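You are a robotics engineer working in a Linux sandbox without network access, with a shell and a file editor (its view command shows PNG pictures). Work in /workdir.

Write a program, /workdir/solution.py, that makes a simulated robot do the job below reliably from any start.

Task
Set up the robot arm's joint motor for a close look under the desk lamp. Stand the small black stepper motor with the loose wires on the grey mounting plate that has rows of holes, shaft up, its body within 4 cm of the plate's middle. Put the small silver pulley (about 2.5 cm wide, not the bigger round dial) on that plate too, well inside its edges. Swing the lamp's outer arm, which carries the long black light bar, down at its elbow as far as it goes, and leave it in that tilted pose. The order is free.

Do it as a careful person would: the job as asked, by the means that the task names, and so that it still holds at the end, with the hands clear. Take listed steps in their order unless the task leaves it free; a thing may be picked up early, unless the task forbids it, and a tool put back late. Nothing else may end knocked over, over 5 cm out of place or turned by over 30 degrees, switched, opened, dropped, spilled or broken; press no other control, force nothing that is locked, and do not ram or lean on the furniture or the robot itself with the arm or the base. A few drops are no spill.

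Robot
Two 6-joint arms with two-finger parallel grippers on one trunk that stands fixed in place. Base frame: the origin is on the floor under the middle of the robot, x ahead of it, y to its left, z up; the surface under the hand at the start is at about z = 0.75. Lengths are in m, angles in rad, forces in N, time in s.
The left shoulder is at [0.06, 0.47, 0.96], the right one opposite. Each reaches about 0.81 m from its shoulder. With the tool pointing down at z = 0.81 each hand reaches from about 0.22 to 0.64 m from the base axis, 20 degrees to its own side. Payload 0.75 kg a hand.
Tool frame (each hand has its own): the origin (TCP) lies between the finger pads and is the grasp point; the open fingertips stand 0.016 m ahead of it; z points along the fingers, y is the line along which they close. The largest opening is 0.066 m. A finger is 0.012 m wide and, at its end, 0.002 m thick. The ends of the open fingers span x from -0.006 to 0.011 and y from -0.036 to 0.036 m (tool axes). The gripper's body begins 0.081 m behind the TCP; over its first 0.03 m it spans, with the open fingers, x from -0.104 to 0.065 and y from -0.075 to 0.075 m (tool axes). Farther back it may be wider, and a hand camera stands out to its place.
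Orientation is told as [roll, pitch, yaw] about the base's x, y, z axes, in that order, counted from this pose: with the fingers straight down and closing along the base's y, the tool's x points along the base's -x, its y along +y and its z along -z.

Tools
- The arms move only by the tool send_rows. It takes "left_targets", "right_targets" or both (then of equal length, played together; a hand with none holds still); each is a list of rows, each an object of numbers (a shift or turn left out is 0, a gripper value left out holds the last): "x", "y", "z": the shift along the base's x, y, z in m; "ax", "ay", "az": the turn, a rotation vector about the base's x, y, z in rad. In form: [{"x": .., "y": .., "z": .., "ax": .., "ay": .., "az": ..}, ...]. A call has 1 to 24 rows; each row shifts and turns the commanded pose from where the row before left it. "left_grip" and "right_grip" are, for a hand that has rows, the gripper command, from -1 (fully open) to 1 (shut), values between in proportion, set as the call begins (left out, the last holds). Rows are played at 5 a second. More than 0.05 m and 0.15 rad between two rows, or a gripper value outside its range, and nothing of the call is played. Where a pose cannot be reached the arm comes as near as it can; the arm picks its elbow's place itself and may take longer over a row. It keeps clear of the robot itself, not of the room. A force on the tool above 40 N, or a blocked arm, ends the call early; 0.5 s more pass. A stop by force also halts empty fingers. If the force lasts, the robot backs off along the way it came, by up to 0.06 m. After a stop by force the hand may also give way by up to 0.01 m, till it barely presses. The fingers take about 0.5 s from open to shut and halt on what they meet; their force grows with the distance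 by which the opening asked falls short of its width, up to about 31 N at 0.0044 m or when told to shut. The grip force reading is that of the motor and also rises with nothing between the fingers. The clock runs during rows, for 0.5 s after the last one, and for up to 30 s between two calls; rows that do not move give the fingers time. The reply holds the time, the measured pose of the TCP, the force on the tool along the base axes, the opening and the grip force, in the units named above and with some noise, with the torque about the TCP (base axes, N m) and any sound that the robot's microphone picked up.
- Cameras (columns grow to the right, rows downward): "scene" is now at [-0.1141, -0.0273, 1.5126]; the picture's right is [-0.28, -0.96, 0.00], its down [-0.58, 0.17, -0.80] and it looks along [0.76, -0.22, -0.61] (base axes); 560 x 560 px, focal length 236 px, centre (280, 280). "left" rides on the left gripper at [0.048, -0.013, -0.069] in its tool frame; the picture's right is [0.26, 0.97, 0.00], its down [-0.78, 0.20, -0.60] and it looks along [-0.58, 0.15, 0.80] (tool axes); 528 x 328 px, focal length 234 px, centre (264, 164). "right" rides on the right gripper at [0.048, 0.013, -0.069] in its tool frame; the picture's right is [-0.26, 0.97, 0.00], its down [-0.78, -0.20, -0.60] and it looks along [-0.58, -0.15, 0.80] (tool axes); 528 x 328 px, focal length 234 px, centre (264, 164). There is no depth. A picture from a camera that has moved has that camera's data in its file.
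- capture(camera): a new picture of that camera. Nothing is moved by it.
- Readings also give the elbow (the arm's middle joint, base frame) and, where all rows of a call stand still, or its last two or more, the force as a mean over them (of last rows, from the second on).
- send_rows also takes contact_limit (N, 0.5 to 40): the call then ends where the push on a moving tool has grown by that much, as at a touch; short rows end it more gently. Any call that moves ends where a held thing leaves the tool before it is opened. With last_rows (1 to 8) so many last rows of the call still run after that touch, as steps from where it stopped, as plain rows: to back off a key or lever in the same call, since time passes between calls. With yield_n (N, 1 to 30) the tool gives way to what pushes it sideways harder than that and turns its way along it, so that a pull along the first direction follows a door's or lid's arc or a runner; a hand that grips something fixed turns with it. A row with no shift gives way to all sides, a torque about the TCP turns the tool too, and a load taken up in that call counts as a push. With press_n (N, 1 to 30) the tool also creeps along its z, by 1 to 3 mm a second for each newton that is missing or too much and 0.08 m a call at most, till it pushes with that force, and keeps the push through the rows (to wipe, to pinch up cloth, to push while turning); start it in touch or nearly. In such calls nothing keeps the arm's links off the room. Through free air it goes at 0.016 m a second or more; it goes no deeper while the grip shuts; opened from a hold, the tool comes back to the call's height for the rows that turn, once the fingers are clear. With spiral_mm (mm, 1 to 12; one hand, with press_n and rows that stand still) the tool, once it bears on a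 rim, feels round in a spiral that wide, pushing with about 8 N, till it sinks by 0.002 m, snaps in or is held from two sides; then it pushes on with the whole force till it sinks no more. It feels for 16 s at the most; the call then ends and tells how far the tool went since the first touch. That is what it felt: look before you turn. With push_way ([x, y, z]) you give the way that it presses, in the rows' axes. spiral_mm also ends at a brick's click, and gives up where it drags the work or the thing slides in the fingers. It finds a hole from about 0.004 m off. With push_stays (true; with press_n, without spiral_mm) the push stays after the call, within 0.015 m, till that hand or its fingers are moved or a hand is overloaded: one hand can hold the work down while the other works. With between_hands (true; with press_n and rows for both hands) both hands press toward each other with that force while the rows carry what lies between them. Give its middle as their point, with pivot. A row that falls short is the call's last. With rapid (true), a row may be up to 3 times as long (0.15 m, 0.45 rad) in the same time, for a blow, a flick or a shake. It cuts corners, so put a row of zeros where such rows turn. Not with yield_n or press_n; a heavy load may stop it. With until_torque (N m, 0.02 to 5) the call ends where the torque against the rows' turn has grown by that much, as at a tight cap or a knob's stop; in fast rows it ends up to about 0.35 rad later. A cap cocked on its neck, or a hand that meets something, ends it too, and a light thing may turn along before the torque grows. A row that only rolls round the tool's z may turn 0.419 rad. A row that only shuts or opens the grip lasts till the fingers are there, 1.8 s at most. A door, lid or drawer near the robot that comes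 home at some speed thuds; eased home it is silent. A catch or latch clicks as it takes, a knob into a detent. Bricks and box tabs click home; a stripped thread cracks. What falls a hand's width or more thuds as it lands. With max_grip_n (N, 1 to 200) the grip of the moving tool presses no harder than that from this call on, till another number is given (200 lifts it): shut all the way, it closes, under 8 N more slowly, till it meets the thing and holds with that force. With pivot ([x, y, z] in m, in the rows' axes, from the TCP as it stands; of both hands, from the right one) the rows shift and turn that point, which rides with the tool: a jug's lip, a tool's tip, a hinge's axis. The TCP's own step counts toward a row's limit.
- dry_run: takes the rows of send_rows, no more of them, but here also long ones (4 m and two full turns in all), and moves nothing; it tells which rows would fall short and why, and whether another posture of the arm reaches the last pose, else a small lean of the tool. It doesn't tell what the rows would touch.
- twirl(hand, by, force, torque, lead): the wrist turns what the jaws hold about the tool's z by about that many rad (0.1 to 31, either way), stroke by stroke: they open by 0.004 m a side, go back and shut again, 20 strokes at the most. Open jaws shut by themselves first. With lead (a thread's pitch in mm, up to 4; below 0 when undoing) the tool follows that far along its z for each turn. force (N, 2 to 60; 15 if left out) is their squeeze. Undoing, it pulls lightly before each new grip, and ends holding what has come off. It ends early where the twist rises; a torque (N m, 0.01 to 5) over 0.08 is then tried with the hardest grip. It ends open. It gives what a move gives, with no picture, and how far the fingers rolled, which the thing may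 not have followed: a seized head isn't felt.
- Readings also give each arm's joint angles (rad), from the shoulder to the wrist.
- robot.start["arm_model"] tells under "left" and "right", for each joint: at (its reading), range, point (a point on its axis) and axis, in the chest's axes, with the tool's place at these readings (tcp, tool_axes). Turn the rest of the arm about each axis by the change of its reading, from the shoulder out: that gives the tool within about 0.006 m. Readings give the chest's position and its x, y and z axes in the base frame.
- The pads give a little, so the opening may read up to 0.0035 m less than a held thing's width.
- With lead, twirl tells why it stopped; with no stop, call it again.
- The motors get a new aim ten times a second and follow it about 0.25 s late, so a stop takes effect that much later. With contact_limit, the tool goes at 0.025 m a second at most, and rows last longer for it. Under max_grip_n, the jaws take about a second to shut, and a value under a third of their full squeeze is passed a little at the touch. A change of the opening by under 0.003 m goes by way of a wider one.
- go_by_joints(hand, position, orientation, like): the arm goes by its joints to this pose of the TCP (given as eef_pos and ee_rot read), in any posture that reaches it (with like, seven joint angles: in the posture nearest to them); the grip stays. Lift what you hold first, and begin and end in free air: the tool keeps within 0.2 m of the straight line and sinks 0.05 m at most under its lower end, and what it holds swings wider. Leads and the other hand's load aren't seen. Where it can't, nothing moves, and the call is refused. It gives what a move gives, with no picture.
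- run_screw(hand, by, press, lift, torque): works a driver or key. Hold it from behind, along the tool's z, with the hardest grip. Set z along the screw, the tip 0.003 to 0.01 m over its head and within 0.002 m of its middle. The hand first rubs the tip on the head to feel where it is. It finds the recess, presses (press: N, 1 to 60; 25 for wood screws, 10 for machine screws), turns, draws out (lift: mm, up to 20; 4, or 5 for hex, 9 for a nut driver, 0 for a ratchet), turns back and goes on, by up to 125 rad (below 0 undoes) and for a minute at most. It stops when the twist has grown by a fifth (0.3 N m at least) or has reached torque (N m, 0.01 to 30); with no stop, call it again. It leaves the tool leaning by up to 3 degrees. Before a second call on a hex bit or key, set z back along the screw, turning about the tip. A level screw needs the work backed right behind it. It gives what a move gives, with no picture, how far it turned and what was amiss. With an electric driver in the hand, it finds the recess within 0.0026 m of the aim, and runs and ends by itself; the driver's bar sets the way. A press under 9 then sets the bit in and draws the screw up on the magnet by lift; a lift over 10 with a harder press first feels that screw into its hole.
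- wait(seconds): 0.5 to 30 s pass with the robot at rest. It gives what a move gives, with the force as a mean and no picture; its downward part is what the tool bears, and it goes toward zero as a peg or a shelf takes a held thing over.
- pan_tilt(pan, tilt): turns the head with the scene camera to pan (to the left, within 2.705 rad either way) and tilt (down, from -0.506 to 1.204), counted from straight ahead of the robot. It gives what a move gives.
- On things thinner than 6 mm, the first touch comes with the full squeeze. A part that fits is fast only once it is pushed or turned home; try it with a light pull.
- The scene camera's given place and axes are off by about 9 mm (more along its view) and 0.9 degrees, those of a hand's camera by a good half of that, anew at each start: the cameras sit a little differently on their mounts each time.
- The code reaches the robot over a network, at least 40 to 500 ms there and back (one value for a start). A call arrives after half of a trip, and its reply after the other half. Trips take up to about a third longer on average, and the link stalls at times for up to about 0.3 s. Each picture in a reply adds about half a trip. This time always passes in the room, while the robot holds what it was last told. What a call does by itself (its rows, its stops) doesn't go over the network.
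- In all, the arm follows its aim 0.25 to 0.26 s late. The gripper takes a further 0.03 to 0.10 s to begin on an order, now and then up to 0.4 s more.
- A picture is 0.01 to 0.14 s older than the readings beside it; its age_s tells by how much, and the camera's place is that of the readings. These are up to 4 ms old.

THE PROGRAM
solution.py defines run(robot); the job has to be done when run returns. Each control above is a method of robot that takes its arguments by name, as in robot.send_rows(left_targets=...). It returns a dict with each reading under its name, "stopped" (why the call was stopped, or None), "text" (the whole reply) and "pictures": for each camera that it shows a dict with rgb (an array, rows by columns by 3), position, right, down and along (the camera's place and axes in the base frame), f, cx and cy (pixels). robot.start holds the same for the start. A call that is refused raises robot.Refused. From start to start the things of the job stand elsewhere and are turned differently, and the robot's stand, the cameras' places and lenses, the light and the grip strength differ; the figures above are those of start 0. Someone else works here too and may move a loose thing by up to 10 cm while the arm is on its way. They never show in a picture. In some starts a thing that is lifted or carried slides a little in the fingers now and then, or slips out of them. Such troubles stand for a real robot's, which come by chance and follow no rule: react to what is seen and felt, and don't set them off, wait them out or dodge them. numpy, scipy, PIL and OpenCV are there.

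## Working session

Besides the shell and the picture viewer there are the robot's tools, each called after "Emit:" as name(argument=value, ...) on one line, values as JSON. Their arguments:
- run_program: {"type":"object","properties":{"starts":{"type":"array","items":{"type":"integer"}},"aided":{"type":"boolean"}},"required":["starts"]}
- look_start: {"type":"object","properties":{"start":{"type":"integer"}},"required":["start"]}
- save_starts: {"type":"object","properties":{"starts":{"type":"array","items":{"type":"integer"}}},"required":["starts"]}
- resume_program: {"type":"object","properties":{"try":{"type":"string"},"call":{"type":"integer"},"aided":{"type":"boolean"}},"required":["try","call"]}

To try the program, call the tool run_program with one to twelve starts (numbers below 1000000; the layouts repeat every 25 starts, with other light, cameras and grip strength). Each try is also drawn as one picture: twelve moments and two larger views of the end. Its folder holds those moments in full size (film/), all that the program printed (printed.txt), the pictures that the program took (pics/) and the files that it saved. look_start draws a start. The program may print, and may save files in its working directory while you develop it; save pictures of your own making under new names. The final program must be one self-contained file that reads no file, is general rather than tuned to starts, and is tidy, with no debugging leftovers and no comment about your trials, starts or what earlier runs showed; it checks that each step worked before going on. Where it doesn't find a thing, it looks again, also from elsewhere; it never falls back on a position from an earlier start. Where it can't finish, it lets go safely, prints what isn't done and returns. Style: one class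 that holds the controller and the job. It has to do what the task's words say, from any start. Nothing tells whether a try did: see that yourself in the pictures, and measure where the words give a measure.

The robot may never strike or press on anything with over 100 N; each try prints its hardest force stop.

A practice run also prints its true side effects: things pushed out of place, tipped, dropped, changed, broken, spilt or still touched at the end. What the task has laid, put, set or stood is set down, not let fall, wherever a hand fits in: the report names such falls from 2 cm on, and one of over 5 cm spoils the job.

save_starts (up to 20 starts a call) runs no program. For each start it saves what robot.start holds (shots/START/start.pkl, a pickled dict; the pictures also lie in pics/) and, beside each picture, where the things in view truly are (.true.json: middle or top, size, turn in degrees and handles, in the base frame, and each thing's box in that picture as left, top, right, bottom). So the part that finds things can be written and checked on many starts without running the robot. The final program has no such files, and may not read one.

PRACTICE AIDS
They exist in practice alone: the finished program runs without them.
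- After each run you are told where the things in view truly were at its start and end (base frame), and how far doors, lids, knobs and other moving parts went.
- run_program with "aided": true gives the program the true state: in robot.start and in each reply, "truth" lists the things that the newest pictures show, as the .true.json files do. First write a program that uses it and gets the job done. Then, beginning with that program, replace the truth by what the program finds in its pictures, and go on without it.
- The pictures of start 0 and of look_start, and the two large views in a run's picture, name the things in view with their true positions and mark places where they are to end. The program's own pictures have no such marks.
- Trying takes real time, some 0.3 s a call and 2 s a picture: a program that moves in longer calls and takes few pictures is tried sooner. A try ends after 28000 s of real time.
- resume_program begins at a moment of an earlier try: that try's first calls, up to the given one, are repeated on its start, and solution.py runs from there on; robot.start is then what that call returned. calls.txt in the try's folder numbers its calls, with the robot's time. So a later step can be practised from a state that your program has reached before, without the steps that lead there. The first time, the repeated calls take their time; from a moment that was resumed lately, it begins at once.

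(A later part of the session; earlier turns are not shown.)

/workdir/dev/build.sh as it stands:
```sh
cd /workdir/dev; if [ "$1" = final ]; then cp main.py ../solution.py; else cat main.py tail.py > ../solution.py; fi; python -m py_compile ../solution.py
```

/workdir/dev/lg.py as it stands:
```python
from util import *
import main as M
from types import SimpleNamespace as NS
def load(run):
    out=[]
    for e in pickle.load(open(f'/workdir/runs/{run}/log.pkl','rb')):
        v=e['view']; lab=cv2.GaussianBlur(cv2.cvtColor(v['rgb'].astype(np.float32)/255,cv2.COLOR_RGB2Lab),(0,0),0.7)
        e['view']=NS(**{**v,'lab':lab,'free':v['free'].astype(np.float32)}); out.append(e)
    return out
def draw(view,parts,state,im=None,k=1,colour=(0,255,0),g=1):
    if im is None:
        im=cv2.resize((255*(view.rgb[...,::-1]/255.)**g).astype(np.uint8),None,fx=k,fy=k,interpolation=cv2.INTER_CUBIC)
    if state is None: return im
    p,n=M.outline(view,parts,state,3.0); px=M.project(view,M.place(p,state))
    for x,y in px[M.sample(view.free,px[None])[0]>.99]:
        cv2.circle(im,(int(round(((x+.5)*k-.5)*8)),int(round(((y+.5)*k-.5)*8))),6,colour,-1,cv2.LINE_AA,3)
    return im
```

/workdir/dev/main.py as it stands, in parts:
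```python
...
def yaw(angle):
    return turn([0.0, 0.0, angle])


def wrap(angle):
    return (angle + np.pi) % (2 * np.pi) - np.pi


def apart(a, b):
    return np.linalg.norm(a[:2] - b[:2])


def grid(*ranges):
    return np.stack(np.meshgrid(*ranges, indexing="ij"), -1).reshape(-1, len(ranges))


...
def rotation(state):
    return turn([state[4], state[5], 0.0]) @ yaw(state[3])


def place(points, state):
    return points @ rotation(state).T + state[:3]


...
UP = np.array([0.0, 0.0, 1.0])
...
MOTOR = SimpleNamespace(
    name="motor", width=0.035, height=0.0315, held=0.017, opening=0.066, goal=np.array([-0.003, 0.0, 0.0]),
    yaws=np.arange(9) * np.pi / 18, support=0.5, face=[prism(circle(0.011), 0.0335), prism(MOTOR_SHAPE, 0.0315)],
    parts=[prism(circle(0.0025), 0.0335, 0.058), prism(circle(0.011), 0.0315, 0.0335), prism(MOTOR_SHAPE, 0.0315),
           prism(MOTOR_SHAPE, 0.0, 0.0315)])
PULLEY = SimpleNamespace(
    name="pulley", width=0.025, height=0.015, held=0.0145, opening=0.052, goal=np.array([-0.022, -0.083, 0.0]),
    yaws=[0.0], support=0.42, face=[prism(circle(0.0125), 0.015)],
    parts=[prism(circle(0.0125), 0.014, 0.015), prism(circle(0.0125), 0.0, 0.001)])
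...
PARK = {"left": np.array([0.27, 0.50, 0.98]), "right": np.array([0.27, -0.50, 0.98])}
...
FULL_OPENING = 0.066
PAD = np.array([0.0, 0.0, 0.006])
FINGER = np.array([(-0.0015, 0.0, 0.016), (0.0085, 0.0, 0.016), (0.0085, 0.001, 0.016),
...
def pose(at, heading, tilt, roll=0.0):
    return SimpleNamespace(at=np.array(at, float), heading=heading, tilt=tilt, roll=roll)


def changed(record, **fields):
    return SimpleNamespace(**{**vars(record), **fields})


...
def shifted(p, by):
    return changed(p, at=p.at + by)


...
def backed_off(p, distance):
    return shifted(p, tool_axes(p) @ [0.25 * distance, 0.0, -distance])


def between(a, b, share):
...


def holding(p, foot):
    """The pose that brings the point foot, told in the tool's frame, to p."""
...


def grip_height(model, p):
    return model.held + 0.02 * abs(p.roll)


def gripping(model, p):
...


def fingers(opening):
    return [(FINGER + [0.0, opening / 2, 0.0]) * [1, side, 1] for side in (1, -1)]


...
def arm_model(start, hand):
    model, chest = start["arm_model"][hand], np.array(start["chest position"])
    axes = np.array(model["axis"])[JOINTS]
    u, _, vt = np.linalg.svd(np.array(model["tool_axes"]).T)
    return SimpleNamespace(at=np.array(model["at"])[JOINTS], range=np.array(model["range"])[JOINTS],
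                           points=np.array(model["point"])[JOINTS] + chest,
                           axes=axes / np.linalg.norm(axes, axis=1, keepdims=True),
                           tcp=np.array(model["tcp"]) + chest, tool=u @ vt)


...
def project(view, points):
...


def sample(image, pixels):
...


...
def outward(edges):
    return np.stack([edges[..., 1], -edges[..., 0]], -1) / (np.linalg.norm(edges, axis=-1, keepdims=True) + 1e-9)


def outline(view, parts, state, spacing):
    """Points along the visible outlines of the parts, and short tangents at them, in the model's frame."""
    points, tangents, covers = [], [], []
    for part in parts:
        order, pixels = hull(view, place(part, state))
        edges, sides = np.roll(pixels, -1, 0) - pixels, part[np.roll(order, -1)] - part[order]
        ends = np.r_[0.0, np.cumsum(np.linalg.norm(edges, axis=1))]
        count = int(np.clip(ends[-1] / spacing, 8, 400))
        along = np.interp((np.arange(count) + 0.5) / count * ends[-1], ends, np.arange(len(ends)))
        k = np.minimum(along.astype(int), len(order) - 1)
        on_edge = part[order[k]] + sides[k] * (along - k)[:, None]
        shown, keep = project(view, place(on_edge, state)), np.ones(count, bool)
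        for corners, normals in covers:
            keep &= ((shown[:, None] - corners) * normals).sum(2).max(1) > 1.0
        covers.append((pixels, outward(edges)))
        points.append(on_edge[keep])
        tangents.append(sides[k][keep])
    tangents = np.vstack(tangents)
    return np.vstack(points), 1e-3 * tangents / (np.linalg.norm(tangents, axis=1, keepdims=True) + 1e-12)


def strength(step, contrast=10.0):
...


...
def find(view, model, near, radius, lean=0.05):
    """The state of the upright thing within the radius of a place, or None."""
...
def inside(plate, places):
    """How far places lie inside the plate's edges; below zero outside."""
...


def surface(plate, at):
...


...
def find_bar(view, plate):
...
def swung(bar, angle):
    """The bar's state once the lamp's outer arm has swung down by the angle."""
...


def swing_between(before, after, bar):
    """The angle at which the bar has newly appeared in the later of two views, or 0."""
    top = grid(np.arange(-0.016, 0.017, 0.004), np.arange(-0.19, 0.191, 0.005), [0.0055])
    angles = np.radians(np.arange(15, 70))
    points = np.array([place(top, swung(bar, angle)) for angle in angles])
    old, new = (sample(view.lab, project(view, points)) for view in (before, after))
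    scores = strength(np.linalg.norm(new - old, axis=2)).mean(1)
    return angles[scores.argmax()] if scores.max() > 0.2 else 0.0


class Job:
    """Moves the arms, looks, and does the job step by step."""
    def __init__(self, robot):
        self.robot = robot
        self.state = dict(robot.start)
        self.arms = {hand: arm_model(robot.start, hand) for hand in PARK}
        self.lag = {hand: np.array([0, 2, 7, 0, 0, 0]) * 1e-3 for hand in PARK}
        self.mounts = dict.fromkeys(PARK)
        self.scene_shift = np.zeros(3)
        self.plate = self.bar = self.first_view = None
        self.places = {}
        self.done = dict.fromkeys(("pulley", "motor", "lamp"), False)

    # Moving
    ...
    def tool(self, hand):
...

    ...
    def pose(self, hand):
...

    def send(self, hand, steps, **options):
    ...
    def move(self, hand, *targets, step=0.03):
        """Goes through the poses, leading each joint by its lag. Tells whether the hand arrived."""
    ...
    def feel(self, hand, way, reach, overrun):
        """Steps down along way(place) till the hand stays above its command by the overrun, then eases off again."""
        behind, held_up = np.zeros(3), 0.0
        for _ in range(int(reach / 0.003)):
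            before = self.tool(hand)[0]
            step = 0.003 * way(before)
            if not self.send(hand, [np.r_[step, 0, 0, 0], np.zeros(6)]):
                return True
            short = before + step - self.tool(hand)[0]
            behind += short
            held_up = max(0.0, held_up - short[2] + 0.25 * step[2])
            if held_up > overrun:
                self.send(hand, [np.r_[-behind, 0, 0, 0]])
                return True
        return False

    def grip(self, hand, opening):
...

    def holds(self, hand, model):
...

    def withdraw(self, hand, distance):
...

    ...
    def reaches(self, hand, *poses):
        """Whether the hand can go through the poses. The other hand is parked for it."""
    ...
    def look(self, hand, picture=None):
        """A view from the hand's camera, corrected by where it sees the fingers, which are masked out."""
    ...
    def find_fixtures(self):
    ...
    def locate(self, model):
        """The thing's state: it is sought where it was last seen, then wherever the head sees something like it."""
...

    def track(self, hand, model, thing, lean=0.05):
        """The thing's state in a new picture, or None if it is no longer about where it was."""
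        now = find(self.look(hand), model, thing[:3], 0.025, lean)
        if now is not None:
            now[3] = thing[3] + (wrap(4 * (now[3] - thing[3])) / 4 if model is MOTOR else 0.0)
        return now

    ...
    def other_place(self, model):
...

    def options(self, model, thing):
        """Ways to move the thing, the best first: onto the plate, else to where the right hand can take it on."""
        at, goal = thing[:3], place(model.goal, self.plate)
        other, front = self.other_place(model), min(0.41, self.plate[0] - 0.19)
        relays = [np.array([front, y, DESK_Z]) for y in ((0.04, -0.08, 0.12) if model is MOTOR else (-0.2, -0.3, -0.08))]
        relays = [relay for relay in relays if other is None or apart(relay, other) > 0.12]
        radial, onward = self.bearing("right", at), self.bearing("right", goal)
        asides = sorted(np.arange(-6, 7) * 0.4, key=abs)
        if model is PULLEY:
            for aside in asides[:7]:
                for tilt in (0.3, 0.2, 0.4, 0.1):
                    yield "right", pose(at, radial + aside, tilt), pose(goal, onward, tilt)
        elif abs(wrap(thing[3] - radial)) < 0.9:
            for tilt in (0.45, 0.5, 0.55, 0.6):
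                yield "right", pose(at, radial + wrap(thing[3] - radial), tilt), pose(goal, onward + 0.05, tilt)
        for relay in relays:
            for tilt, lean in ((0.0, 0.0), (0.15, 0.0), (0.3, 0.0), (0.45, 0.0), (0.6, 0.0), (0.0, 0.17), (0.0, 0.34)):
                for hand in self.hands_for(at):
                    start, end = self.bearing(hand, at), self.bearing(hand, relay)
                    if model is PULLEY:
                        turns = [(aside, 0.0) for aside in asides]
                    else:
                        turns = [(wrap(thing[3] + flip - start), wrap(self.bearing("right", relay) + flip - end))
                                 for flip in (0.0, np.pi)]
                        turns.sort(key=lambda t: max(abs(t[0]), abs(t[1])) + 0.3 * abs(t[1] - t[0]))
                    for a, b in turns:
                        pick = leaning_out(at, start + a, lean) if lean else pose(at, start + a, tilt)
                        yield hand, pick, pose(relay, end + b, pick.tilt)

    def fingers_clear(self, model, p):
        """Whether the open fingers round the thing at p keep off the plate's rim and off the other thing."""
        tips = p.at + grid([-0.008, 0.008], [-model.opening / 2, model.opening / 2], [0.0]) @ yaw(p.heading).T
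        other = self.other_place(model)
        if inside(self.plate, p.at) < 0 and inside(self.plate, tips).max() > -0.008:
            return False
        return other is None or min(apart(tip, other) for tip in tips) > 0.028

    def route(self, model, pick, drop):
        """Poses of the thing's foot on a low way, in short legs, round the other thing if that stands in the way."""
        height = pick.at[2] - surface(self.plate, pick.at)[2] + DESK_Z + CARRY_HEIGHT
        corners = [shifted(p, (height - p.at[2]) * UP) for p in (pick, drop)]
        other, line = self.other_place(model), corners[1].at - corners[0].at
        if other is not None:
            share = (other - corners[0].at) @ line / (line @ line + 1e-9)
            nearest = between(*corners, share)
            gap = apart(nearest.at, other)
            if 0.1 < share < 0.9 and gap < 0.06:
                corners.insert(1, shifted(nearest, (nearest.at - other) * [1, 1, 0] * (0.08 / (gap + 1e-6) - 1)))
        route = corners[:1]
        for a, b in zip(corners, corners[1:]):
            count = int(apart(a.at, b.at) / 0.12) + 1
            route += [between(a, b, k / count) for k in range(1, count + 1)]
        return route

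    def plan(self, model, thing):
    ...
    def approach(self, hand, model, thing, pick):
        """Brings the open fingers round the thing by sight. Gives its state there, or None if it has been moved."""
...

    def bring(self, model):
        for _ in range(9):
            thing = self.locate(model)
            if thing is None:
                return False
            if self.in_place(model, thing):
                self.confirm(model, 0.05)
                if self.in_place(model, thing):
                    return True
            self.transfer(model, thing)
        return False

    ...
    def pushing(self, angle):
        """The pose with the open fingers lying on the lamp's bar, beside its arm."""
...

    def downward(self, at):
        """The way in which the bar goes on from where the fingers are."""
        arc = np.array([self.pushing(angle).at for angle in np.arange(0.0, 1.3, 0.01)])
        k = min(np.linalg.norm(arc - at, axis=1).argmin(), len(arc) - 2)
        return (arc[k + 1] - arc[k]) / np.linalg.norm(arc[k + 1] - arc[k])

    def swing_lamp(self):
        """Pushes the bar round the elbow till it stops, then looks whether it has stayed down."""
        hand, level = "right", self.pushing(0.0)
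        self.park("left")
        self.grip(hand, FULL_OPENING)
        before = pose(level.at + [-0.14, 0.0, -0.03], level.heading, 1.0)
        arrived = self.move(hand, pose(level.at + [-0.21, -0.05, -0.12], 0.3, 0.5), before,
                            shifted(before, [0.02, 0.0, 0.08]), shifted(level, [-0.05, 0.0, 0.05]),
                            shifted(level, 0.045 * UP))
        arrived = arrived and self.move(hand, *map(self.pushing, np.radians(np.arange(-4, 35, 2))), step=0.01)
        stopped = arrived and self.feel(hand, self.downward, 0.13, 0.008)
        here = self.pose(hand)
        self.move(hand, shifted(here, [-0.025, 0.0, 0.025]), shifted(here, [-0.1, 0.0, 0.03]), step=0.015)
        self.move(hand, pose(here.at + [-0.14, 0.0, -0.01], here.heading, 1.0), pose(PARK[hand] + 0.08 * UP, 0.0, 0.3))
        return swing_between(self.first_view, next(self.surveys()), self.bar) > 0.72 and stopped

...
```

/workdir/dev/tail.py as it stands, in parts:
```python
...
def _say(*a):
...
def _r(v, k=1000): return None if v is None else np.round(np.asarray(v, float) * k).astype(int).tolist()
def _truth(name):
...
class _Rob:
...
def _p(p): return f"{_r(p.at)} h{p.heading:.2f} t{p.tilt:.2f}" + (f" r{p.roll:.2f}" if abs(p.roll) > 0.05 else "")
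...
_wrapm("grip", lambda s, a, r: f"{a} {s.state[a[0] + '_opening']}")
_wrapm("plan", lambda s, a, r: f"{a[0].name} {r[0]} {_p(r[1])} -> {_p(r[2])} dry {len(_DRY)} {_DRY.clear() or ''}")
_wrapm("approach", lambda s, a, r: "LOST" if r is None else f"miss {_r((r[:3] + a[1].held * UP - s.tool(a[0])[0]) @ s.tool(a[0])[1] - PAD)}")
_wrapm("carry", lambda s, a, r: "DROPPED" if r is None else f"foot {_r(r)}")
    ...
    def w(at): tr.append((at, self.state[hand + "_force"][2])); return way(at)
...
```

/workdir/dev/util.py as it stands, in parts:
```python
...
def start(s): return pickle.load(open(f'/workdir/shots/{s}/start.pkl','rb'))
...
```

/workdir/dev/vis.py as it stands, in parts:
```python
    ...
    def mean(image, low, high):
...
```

```bash
cd /workdir && cat dev/main.py dev/tail.py > solution.py && cat >> solution.py <<'E'

def _work(self):
    for hand in PARK:
        self.look(hand, self.robot.start["pictures"][hand])
    self.find_fixtures()
    for model in (PULLEY, MOTOR):
        model.held += 0.006
        for _ in range(3):
            thing = self.locate(model)
            hand, pick, drop = self.plan(model, thing)
            thing = self.approach(hand, model, thing, pick)
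            if thing is not None: break
            self.withdraw(hand, 0.07)
        self.feel(hand, lambda at: -UP, 0.03, 0.0045)
        now = self.track(hand, model, thing); o, a = self.tool(hand)
        tips = np.vstack(fingers(self.state[hand + "_opening"])) @ a.T + o
        print(model.name, hand, "tilt", pick.tilt, "tcp above foot", _r((o - now[:3]) @ rotation(now), 1e4)[2], "lowest tip", min(_r(((tips - now[:3]) @ rotation(now))[:, 2], 1e4)), "before", _r(thing[2] - now[2], 1e4), "lean", _r(now[4:]), "mount", _r(self.mounts[hand]))
        self.withdraw(hand, 0.06)
Job.work = _work
E
cd dev; python - <<'E'
from lg import *
import glob
for r in sorted(glob.glob('/workdir/runs/01[13]_start*')):
    r=r.split('/')[-1]
    S=[e for e in load(r) if e['kind']=='scene']; v0=S[0]['view']; b=M.find_bar(v0,S[0]['plate']); v=M.changed(S[-1]['view'],at=v0.at)
    top=M.grid(np.arange(-0.016,0.017,0.004),np.arange(-0.19,0.191,0.005),[0.0055]); A=np.arange(15,70)
    pts=np.array([M.place(top,M.swung(b,np.radians(a))) for a in A])
    o,n=(M.sample(w.lab,M.project(w,pts)) for w in (v0,v)); sc=M.strength(np.linalg.norm(o-n,axis=2)).mean(1)
    print(r[4:],A[sc>.85*sc.max()][[0,-1]],sc.max().round(2),(sc[35]/sc.max()).round(2),end=' | ')
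E
```

```text
start10 [39 69] 0.46 0.95 | start11 [44 69] 0.42 0.94 | start12 [40 69] 0.47 0.95 | start4 [38 69] 0.48 0.94 | start5 [41 69] 0.46 0.96 | start6 [45 69] 0.43 0.93 | start7 [43 69] 0.51 0.96 | start8 [41 69] 0.49 0.95 | start13 [41 69] 0.43 0.93 | start14 [41 69] 0.46 0.97 | start15 [43 69] 0.5 0.99 | start16 [46 69] 0.42 0.93 | start17 [40 69] 0.47 0.98 | start18 [41 69] 0.49 0.96 | start19 [44 69] 0.44 0.95 | start20 [40 69] 0.48 0.97 | start21 [40 69] 0.41 0.95 | start22 [37 69] 0.44 0.91 | start23 [42 69] 0.51 0.96 | start34 [41 69] 0.45 0.99 | 
```

Emit:
run_program(starts=[16,8,19,23])

```text
start 16: the program ran to its end; ended at 51 s after 43 calls; force stops 1, the hardest at 40 N; side effects: none; picture: runs/014_start16/film.png
truly, at the start (base frame, m): stepper motor middle [0.378, 0.142, 0.766], turned -36.0 degrees; mounting plate top [0.576, -0.097, 0.766], turned -90.0 degrees; large pulley middle [0.286, -0.281, 0.757], turned -159.0 degrees; lamp head middle [0.509, -0.298, 1.253], turned to -25.0 degrees (shut -25.0, open 25.0); nut middle [0.325, -0.615, 0.754], turned -90.0 degrees; bolt middle [0.25, -0.62, 0.759], turned -10.0 degrees; steel parts dish middle [0.31, 0.66, 0.771], turned -90.0 degrees; washer middle [0.37, -0.62, 0.751], turned -90.0 degrees; upper door latch middle [0.679, -0.465, 0.934], turned to 0.0 degrees (shut 0.0, open 90.0); nut middle [0.335, -0.645, 0.754], turned -70.0 degrees; bolt middle [0.24, -0.655, 0.759], turned 7.0 degrees
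truly, at the end (base frame, m): stepper motor middle [0.378, 0.142, 0.766], turned -36.0 degrees; mounting plate top [0.576, -0.097, 0.766], turned -90.0 degrees; large pulley middle [0.286, -0.281, 0.757], turned -159.0 degrees; lamp head middle [0.509, -0.298, 1.253], turned to -25.0 degrees (shut -25.0, open 25.0); motor shaft middle [0.327, 0.163, 0.793], turned to 0.0 degrees (shut 0.0, open 360.0); bolt middle [0.25, -0.62, 0.759], turned -10.0 degrees; nut middle [0.325, -0.615, 0.754], turned -90.0 degrees; bolt middle [0.24, -0.655, 0.759], turned 7.0 degrees; nut middle [0.335, -0.645, 0.754], turned -70.0 degrees; washer middle [0.37, -0.62, 0.751], turned -90.0 degrees; run switch middle [0.317, -0.711, 0.794], turned to -22.0 degrees (shut -22.0, open 22.0); tissue middle [0.589, 0.27, 0.75]; phone middle [0.609, 0.259, 0.754], turned -81.0 degrees; motor test jig middle [0.335, -0.76, 0.78], turned -90.0 degrees; test disc middle [0.335, -0.8, 0.822], turned to -0.0 degrees (shut 0.0, open 360.0); supply lead middle [0.52, -0.631, 0.753]
truly, parts that move: lamp head turns from -25 (shut) to 25 (open) degrees: -25 at the start, -25 to -25 on the way, -25 at the end; upper door latch turns from 0 (shut) to 90 (open) degrees: 0 at the start, 0 to 0 on the way, 0 at the end; kitchen scale tare button slides from 0 (shut) to 2 (open) mm: -0 at the start, -0 to -0 on the way, -0 at the end; motor shaft turns from 0 (shut) to 360 (open) degrees: 0 at the start, 0 to 0 on the way, 0 at the end; test disc turns from 0 (shut) to 360 (open) degrees: -0 at the start, -0 to -0 on the way, -0 at the end; lower door latch turns from 0 (shut) to 90 (open) degrees: -0 at the start, -0 to -0 on the way, -0 at the end; right arrow key slides from 0 (shut) to 4 (open)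 mm: -0 at the start, -0 to -0 on the way, -0 at the end; down arrow key slides from 0 (shut) to 4 (open) mm: -0 at the start, -0 to -0 on the way, -0 at the end
pulley right tilt 0.2 tcp above foot 217 lowest tip 40 before -2 lean [-6, -24] mount [-3, -3, 4, 2, 9, 2]
motor left tilt 0.0 tcp above foot 208 lowest tip 45 before 0 lean [-6, -22] mount [-1, 0, -2, 6, -7, -2]
Not done: pulley, motor, lamp

start 8: the program ran to its end; ended at 65 s after 47 calls; force stops 0; side effects: none; picture: runs/014_start8/film.png
truly, at the start (base frame, m): stepper motor middle [0.325, 0.075, 0.766], turned -66.0 degrees; mounting plate top [0.626, -0.097, 0.766], turned -90.0 degrees; large pulley middle [0.481, -0.268, 0.757], turned -134.0 degrees; lamp head middle [0.559, -0.298, 1.253], turned to -25.0 degrees (shut -25.0, open 25.0); bolt middle [0.3, -0.62, 0.759], turned -10.0 degrees; nut middle [0.375, -0.615, 0.754], turned -90.0 degrees; bolt middle [0.29, -0.655, 0.759], turned 7.0 degrees; steel parts dish middle [0.36, 0.66, 0.771], turned -90.0 degrees; nut middle [0.385, -0.645, 0.754], turned -70.0 degrees
truly, at the end (base frame, m): stepper motor middle [0.325, 0.075, 0.766], turned -66.0 degrees; mounting plate top [0.626, -0.097, 0.766], turned -90.0 degrees; large pulley middle [0.481, -0.268, 0.757], turned -134.0 degrees; lamp head middle [0.559, -0.298, 1.253], turned to -25.0 degrees (shut -25.0, open 25.0); motor shaft middle [0.291, 0.119, 0.793], turned to 0.0 degrees (shut 0.0, open 360.0); bolt middle [0.3, -0.62, 0.759], turned -10.0 degrees; bolt middle [0.29, -0.655, 0.759], turned 7.0 degrees; nut middle [0.375, -0.615, 0.754], turned -90.0 degrees; nut middle [0.385, -0.645, 0.754], turned -70.0 degrees; run switch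 middle [0.367, -0.711, 0.794], turned to -22.0 degrees (shut -22.0, open 22.0); washer middle [0.42, -0.62, 0.751], turned -90.0 degrees; motor test jig middle [0.385, -0.76, 0.78], turned -90.0 degrees; test disc middle [0.385, -0.8, 0.822], turned to -0.0 degrees (shut 0.0, open 360.0); tissue middle [0.639, 0.27, 0.75]; phone middle [0.659, 0.259, 0.754], turned -81.0 degrees; supply lead middle [0.57, -0.631, 0.753]
truly, parts that move: lamp head turns from -25 (shut) to 25 (open) degrees: -25 at the start, -25 to -25 on the way, -25 at the end; kitchen scale tare button slides from 0 (shut) to 2 (open) mm: -0 at the start, -0 to -0 on the way, -0 at the end; test disc turns from 0 (shut) to 360 (open) degrees: -0 at the start, -0 to -0 on the way, -0 at the end; right shift key slides from 0 (shut) to 4 (open) mm: -0 at the start, -0 to -0 on the way, -0 at the end; enter key slides from 0 (shut) to 4 (open) mm: -0 at the start, -0 to -0 on the way, -0 at the end; space key slides from 0 (shut) to 4 (open) mm: -0 at the start, -0 to -0 on the way, -0 at the end; page up key slides from 0 (shut) to 4 (open) mm: -0 at the start, -0 to -0 on the way, -0 at the end; right arrow key slides from 0 (shut) to 4 (open) mm: -0 at the start, -0 to -0 on the way, -0 at the end
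pulley right tilt 0.3 tcp above foot 212 lowest tip 30 before 0 lean [17, -1] mount [-6, 2, -2, 5, 0, -4]
motor left tilt 0.0 tcp above foot 348 lowest tip 186 before 9 lean [-36, -20] mount [3, 5, 4, -2, -3, 10]
Not done: pulley, motor, lamp

start 19: the program ran to its end; ended at 77 s after 64 calls; force stops 0; side effects: none; picture: runs/014_start19/film.png
truly, at the start (base frame, m): stepper motor middle [0.428, 0.082, 0.766], turned 110.0 degrees; mounting plate top [0.626, -0.097, 0.766], turned -90.0 degrees; large pulley middle [0.477, -0.221, 0.757], turned 157.0 degrees; lamp head middle [0.559, -0.298, 1.253], turned to -25.0 degrees (shut -25.0, open 25.0); bolt middle [0.3, -0.62, 0.759], turned -10.0 degrees; nut middle [0.375, -0.615, 0.754], turned -90.0 degrees; bolt middle [0.29, -0.655, 0.759], turned 7.0 degrees; steel parts dish middle [0.36, 0.66, 0.771], turned -90.0 degrees; nut middle [0.385, -0.645, 0.754], turned -70.0 degrees
truly, at the end (base frame, m): stepper motor middle [0.428, 0.082, 0.766], turned 110.0 degrees; mounting plate top [0.626, -0.097, 0.766], turned -90.0 degrees; large pulley middle [0.481, -0.131, 0.757], turned 156.0 degrees; lamp head middle [0.559, -0.298, 1.253], turned to -25.0 degrees (shut -25.0, open 25.0); motor shaft middle [0.458, 0.036, 0.793], turned to 0.0 degrees (shut 0.0, open 360.0); mounting plate middle [0.626, -0.097, 0.758], turned -90.0 degrees; bolt middle [0.3, -0.62, 0.759], turned -10.0 degrees; bolt middle [0.29, -0.655, 0.759], turned 7.0 degrees; nut middle [0.375, -0.615, 0.754], turned -90.0 degrees; phone middle [0.659, 0.259, 0.754], turned -81.0 degrees; washer middle [0.42, -0.62, 0.751], turned -90.0 degrees; washer middle [0.44, -0.65, 0.751], turned -90.0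 degrees; space key middle [0.771, -0.048, 0.781], slid to -0.0 (shut 0.0, open 0.004); crumpled tissue middle [0.628, 0.347, 0.764]; motor test jig middle [0.385, -0.76, 0.78], turned -90.0 degrees; test disc middle [0.385, -0.8, 0.822], turned to -0.0 degrees (shut 0.0, open 360.0)
truly, parts that move: lamp head turns from -25 (shut) to 25 (open) degrees: -25 at the start, -25 to -25 on the way, -25 at the end; kitchen scale tare button slides from 0 (shut) to 2 (open) mm: -0 at the start, -0 to -0 on the way, -0 at the end; test disc turns from 0 (shut) to 360 (open) degrees: -0 at the start, -0 to -0 on the way, -0 at the end; right alt key slides from 0 (shut) to 4 (open) mm: -0 at the start, -0 to -0 on the way, -0 at the end; comma key slides from 0 (shut) to 4 (open) mm: -0 at the start, -0 to -0 on the way, -0 at the end; space key slides from 0 (shut) to 4 (open) mm: -0 at the start, -0 to -0 on the way, -0 at the end; letter m key slides from 0 (shut) to 4 (open) mm: -0 at the start, -0 to -0 on the way, -0 at the end; letter n key slides from 0 (shut) to 4 (open) mm: -0 at the start, -0 to -0 on the way, -0 at the end
pulley right tilt 0.3 tcp above foot 239 lowest tip 53 before 0 lean [-12, -30] mount [-2, 0, 9, -3, 9, -7]
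motor left tilt 0.0 tcp above foot 207 lowest tip 38 before 0 lean [-14, 25] mount [2, 1, 4, -4, 1, -2]
Not done: pulley, motor, lamp

start 23: the program ran to its end; ended at 64 s after 45 calls; force stops 0; side effects: none; picture: runs/014_start23/film.png
truly, at the start (base frame, m): stepper motor middle [0.353, -0.076, 0.766], turned -52.0 degrees; mounting plate top [0.626, -0.097, 0.766], turned -90.0 degrees; large pulley middle [0.334, -0.268, 0.757], turned 49.0 degrees; lamp head middle [0.559, -0.298, 1.253], turned to -25.0 degrees (shut -25.0, open 25.0); bolt middle [0.3, -0.62, 0.759], turned -10.0 degrees; nut middle [0.375, -0.615, 0.754], turned -90.0 degrees; steel parts dish middle [0.36, 0.66, 0.771], turned -90.0 degrees; bolt middle [0.29, -0.655, 0.759], turned 7.0 degrees
truly, at the end (base frame, m): stepper motor middle [0.353, -0.076, 0.766], turned -52.0 degrees; mounting plate top [0.626, -0.097, 0.766], turned -90.0 degrees; large pulley middle [0.334, -0.268, 0.757], turned 49.0 degrees; lamp head middle [0.559, -0.298, 1.253], turned to -25.0 degrees (shut -25.0, open 25.0); motor shaft middle [0.309, -0.042, 0.793], turned to 0.0 degrees (shut 0.0, open 360.0); bolt middle [0.3, -0.62, 0.759], turned -10.0 degrees; bolt middle [0.29, -0.655, 0.759], turned 7.0 degrees; nut middle [0.375, -0.615, 0.754], turned -90.0 degrees; washer middle [0.42, -0.62, 0.751], turned -90.0 degrees; washer middle [0.44, -0.65, 0.751], turned -90.0 degrees; mounting plate middle [0.626, -0.097, 0.758], turned -90.0 degrees; motor test jig middle [0.385, -0.76, 0.78], turned -90.0 degrees; test disc middle [0.385, -0.8, 0.822], turned to -0.0 degrees (shut 0.0, open 360.0); supply lead middle [0.57, -0.631, 0.753]; supply lead middle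 [0.612, -0.616, 0.753]
truly, parts that move: lamp head turns from -25 (shut) to 25 (open) degrees: -25 at the start, -25 to -25 on the way, -25 at the end; kitchen scale tare button slides from 0 (shut) to 2 (open) mm: -0 at the start, -0 to -0 on the way, -0 at the end; test disc turns from 0 (shut) to 360 (open) degrees: -0 at the start, -0 to -0 on the way, -0 at the end; computer power button slides from 0 (shut) to 2 (open) mm: -0 at the start, -0 to -0 on the way, -0 at the end; lower door latch turns from 0 (shut) to 90 (open) degrees: -0 at the start, -0 to -0 on the way, -0 at the end; right arrow key slides from 0 (shut) to 4 (open) mm: -0 at the start, -0 to -0 on the way, -0 at the end; down arrow key slides from 0 (shut) to 4 (open) mm: -0 at the start, -0 to -0 on the way, -0 at the end; motor shaft turns from 0 (shut) to 360 (open) degrees: 0 at the start, 0 to 0 on the way, 0 at the end
pulley right tilt 0.2 tcp above foot 212 lowest tip 31 before 4 lean [-15, -27] mount [2, 3, -3, -3, 4, -2]
motor left tilt 0.0 tcp above foot 209 lowest tip 43 before -3 lean [21, 34] mount [6, -2, 1, 0, -7, 6]
Not done: pulley, motor, lamp
```

```bash
cd /workdir/dev && python - <<'E'
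s=open('main.py').read()
def rep(a,b,n=1):
    global s
    assert s.count(a)==n,(s.count(a),a)
    s=s.replace(a,b)
def cut(a,b,new):
    global s
    i=s.index(a); j=s.index(b,i); s=s[:i]+new+s[j:]
rep("PAD = np.array([0.0, 0.0, 0.006])","PAD = np.array([0.0, 0.0, 0.01])")
rep("held=0.0145","held=0.0155")
rep("held=0.017, opening=0.066","held=0.017, opening=0.06")
cut("def grip_height(","def fingers(",'''def gripping(p, held):
    """The pose that has the pads at the height held over a thing's foot at p."""
    return holding(shifted(p, held * UP), PAD)


''')
rep('''            if not self.send(hand, [np.r_[step, 0, 0, 0], np.zeros(6)]):
                return True
            short = before + step - self.tool(hand)[0]
            behind += short
''','''            played = self.send(hand, [np.r_[step, 0, 0, 0], np.zeros(6)])
            short = before + step - self.tool(hand)[0]
            behind = behind + short if played else np.zeros(3)
''')
rep('''    """The angle at which the bar has newly appeared in the later of two views, or 0."""''','''    """The largest angle at which the bar has newly appeared in the later of two views, or 0."""''')
rep("return angles[scores.argmax()] if scores.max() > 0.2 else 0.0","return angles[scores > 0.85 * scores.max()].max() if scores.max() > 0.2 else 0.0")
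rep("self.bar) > 0.72 and stopped","self.bar) > 0.8 and stopped")
rep("self.feel(hand, self.downward, 0.13, 0.008)","self.feel(hand, self.downward, 0.13, 0.006)")
cut("    def downward(","    def swing_lamp",'''    def downward(self, at):
        """The way on from where the fingers are: a little steeper than the bar's arc, which spares the lower arm."""
        arc = np.array([self.pushing(angle).at for angle in np.arange(0.0, 1.3, 0.01)])
        k = min(np.linalg.norm(arc - at, axis=1).argmin(), len(arc) - 2)
        return unit(unit(arc[k + 1] - arc[k]) - 0.3 * UP)

''')
rep('''def apart(a, b):''','''def unit(vectors):
    return vectors / (np.linalg.norm(vectors, axis=-1, keepdims=True) + 1e-12)


def apart(a, b):''')
rep("axes=axes / np.linalg.norm(axes, axis=1, keepdims=True),\n                           tcp=","axes=unit(axes), tcp=")
rep("    return np.stack([edges[..., 1], -edges[..., 0]], -1) / (np.linalg.norm(edges, axis=-1, keepdims=True) + 1e-9)","    return unit(np.stack([edges[..., 1], -edges[..., 0]], -1))")
rep('''    tangents = np.vstack(tangents)
    return np.vstack(points), 1e-3 * tangents / (np.linalg.norm(tangents, axis=1, keepdims=True) + 1e-12)''','''    return np.vstack(points), 1e-3 * unit(np.vstack(tangents))''')
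rep('''        asides = sorted(np.arange(-6, 7) * 0.4, key=abs)
        if model is PULLEY:
            for aside in asides[:7]:
''','''        if model is PULLEY:
            for aside in self.asides(radial)[:9]:
''')
rep("turns = [(aside, 0.0) for aside in asides]","turns = [(aside, 0.0) for aside in self.asides(start)]")
rep('''    def options(self, model, thing):''','''    def asides(self, bearing):
        """Turns from a bearing to headings all round, among them those square to the plate; the least first."""
        return sorted(wrap(self.plate[3] + np.arange(16) * np.pi / 8 - bearing), key=abs)

    def options(self, model, thing):''')
cut("    def fingers_clear(","    def route(",'''    def clearance(self, model, p):
        """How far the open fingers round the thing at p keep off the plate's rim and off the other thing."""
        tips = p.at + grid([-0.008, 0.008], [-model.opening / 2, model.opening / 2], [0.0]) @ yaw(p.heading).T
        other, gaps = self.other_place(model), [0.025]
        if inside(self.plate, p.at) < 0.01:
            gaps.append(-inside(self.plate, tips).max())
        if other is not None:
            gaps += [apart(tip, other) - 0.02 for tip in tips]
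        return min(gaps)

''')
cut("        route = corners[:1]\n","    def bring(",'''        stops = []
        for a, b in zip(corners, corners[1:]):
            count = int(apart(a.at, b.at) / 0.1) + 1
            legs = [between(a, b, k / count) for k in range(1, count)]
            stops += [p for p in legs if abs(inside(self.plate, p.at)) > 0.035] + [b]
        return corners[:1] + stops

    def plan(self, model, thing):
        """The hand, the poses of the thing's foot where it is picked up and put down, and the height of the grip."""
        options = sorted(self.options(model, thing), key=lambda way: -round(self.clearance(model, way[1]) / 0.005))
        for leeway in (0.014, 0.0):
            for hand, pick, drop in options:
                cramped = self.blocked or self.clearance(model, pick) < 0.012
                held = 0.031 if cramped and model is MOTOR else model.held + 0.02 * abs(pick.roll)
                take, leave = gripping(pick, held), gripping(drop, held)
                way = [gripping(p, held) for p in self.route(model, pick, drop)]
                if self.reaches(hand, backed_off(take, 0.08), shifted(take, [-leeway, 0.0, -0.008]), *way,
                                shifted(leave, -0.01 * UP), backed_off(leave, 0.08)):
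                    return hand, pick, drop, held
        raise RuntimeError(f"no hand reaches the {model.name}")

    def approach(self, hand, model, thing, pick, held):
        """Brings the open fingers round the thing by sight. Gives its state there; None if it has been moved or
        the fingers are blocked."""
        twist = pick.heading - thing[3]
        self.grip(hand, model.opening)
        for distance in (0.08, 0.035, 0.018, 0.007, 0.0, 0.0, 0.0):
            aim = backed_off(gripping(changed(pick, at=thing[:3], heading=thing[3] + twist), held), distance)
            arrived = self.move(hand, aim, step=0.03 if distance > 0.05 else 0.012)
            self.blocked = not arrived or (distance < 0.01 and self.tool(hand)[0][2] > aim.at[2] + 0.007)
            now = None if self.blocked else self.track(hand, model, thing)
            if now is None or abs(now[3] - thing[3]) > 0.25 or (distance < 0.05 and apart(now, thing) > 0.015):
                return None
            thing = now
            origin, axes = self.tool(hand)
            miss = np.abs((thing[:3] + held * UP - origin) @ axes - PAD)
            if distance == 0.0 and (miss < [0.0025, 0.005, 0.003]).all():
                break
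        return thing if (miss < 0.006).all() else None

    def foot_in_hand(self, hand, model, foot, heading):
        """Where the held thing's foot is now seen in the tool's frame, or None."""
        origin, axes = self.tool(hand)
        view = self.look(hand)
        for slide in (0.0, 0.01):
            now = find(view, model, origin + axes @ foot - slide * UP, 0.025, 0.15)
            if now is not None:
                return (now[:3] - origin) @ axes
        return None

    def carry(self, hand, model, foot, route, may_slide):
        """Carries the thing, looking after each leg how it sits. Gives its foot in the tool's frame, or None if it
        has slid too far or is gone."""
        first = foot
        for p in route:
            for _ in range(3):
                arrived = self.move(hand, holding(p, foot), step=0.015)
                foot = self.foot_in_hand(hand, model, foot) if self.holds(hand, model) else None
                if foot is None or np.linalg.norm(foot - first) > may_slide:
                    return None
                origin, axes = self.tool(hand)
                if arrived and (origin + axes @ foot)[2] > p.at[2] - 0.007:
                    break
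            if not arrived:
                return None
        return foot

    def let_go(self, hand, opening):
        """Lowers whatever the fingers hold till it bears, opens them and backs off."""
        if 0.002 < self.state[hand + "_opening"] < 0.045:
            self.move(hand, shifted(self.pose(hand), -0.005 * UP), step=0.003)
            self.feel(hand, lambda at: -UP, 0.08, 0.0045)
        self.grip(hand, opening)
        self.withdraw(hand, 0.08)

    def transfer(self, model, thing):
        hand, pick, drop, held = self.plan(model, thing)
        thing = self.approach(hand, model, thing, pick, held)
        if thing is None:
            self.withdraw(hand, 0.07)
            return
        self.grip(hand, 0.0)
        if self.holds(hand, model):
            origin, axes = self.tool(hand)
            route = self.route(model, changed(pick, at=thing[:3], heading=self.pose(hand).heading), drop)
            foot = self.carry(hand, model, (thing[:3] - origin) @ axes, route, model.height - held + 0.008)
            if foot is not None:
                sag = thing[2] - surface(self.plate, thing)[2]
                self.move(hand, holding(shifted(drop, (sag + 0.014) * UP), foot), step=0.006)
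        self.places[model.name] = surface(self.plate, self.tool(hand)[0])
        self.let_go(hand, model.opening)

''')
rep("foot_in_hand(self, hand, model, foot, heading)","foot_in_hand(self, hand, model, foot)")
rep('''    def track(self, hand, model, thing, lean=0.05):''','''    def track(self, hand, model, thing):''')
rep("now = find(self.look(hand), model, thing[:3], 0.025, lean)","now = find(self.look(hand), model, thing[:3], 0.025)")
rep('''        self.places = {}
''','''        self.places = {}
        self.blocked = False
''')
rep('''"""Poses of the thing's foot on a low way, in short legs, round the other thing if that stands in the way."""''','''"""Stops of the thing's foot on a low way round the other thing; none of them lies over the plate's rim."""''')
open('main.py','w').write(s)
t=open('tail.py').read()
t=t.replace("r[:3] + a[1].held * UP","r[:3] + a[4] * UP").replace("{_p(r[2])} dry","{_p(r[2])} held {r[3]:.3f} dry").replace('"LOST" if r is None','"LOST" + " blocked" * int(s.blocked) if r is None')
open('tail.py','w').write(t)
E
grep -n "arm_model" -A10 main.py | sed -n 1,10p; sh build.sh
```

```text
148:def arm_model(start, hand):
149:    model, chest = start["arm_model"][hand], np.array(start["chest position"])
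150-    axes = np.array(model["axis"])[JOINTS]
151-    u, _, vt = np.linalg.svd(np.array(model["tool_axes"]).T)
152-    return SimpleNamespace(at=np.array(model["at"])[JOINTS], range=np.array(model["range"])[JOINTS],
153-                           points=np.array(model["point"])[JOINTS] + chest,
154-                           axes=unit(axes), tcp=np.array(model["tcp"]) + chest, tool=u @ vt)
155-
156-
157-def forward(arm, q):
```

```bash
cd /workdir/dev && python - <<'E'
s=open('main.py').read()
def rep(a,b,n=1):
    global s
    assert s.count(a)==n,(s.count(a),a)
    s=s.replace(a,b)
rep("self.blocked = False","self.blocked = []")
rep('''            self.blocked = not arrived or (distance < 0.01 and self.tool(hand)[0][2] > aim.at[2] + 0.007)
            now = None if self.blocked else self.track(hand, model, thing)
''','''            if not arrived or (distance < 0.01 and self.tool(hand)[0][2] > aim.at[2] + 0.007):
                self.blocked.append(pick)
                return None
            now = self.track(hand, model, thing)
''')
rep('''                cramped = self.blocked or self.clearance(model, pick) < 0.012
''','''                cramped = self.clearance(model, pick) < 0.012
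''')
rep('''        return min(gaps)
''','''        if any(apart(old.at, p.at) < 0.025 and abs(np.sin(old.heading - p.heading)) < 0.45 for old in self.blocked):
            gaps.append(-0.02)
        return min(gaps)
''')
rep('''keep off the plate's rim and off the other thing."""''','''keep off the plate's rim and off the other thing.
        Below zero also where they have been blocked before."""''')
open('main.py','w').write(s)
t=open('tail.py').read()
t=t.replace('" blocked" * int(s.blocked)','" blocked" * len(s.blocked)')
open('tail.py','w').write(t)
E
cat > rim.py <<'E'

# practice: let things fall at the rim, to see how they come to lie
_carry, _N = Job.carry, {"motor": 0, "pulley": 0}
def _carry2(self, hand, model, foot, route, may):
    if inside(self.plate, route[-1].at) < 0 or _N[model.name]:
        return _carry(self, hand, model, foot, route, may)
    _N[model.name] += 1
    rng = np.random.default_rng(int(self.robot.start["pictures"]["scene"]["rgb"].sum()) + len(model.name))
    T = self.T["mounting plate"]["top"]; true = np.r_[T, 0, 0, 0]
    want = rng.uniform(-0.012, 0.002) if model is MOTOR else rng.uniform(-0.008, 0.002)
    p = min((between(route[0], route[-1], k / 200) for k in range(201)), key=lambda p: abs(inside(true, p.at - [0.004, 0, 0]) - want))
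    _carry(self, hand, model, foot, [route[0], p], may)
    self.grip(hand, model.opening); self.look(hand); _say("RELEASED", want, _truth(model.name))
    return None
Job.carry = _carry2
Job.swing_lamp = lambda self: True
E
cat main.py tail.py rim.py > ../solution.py
```

```text
(no output)
```

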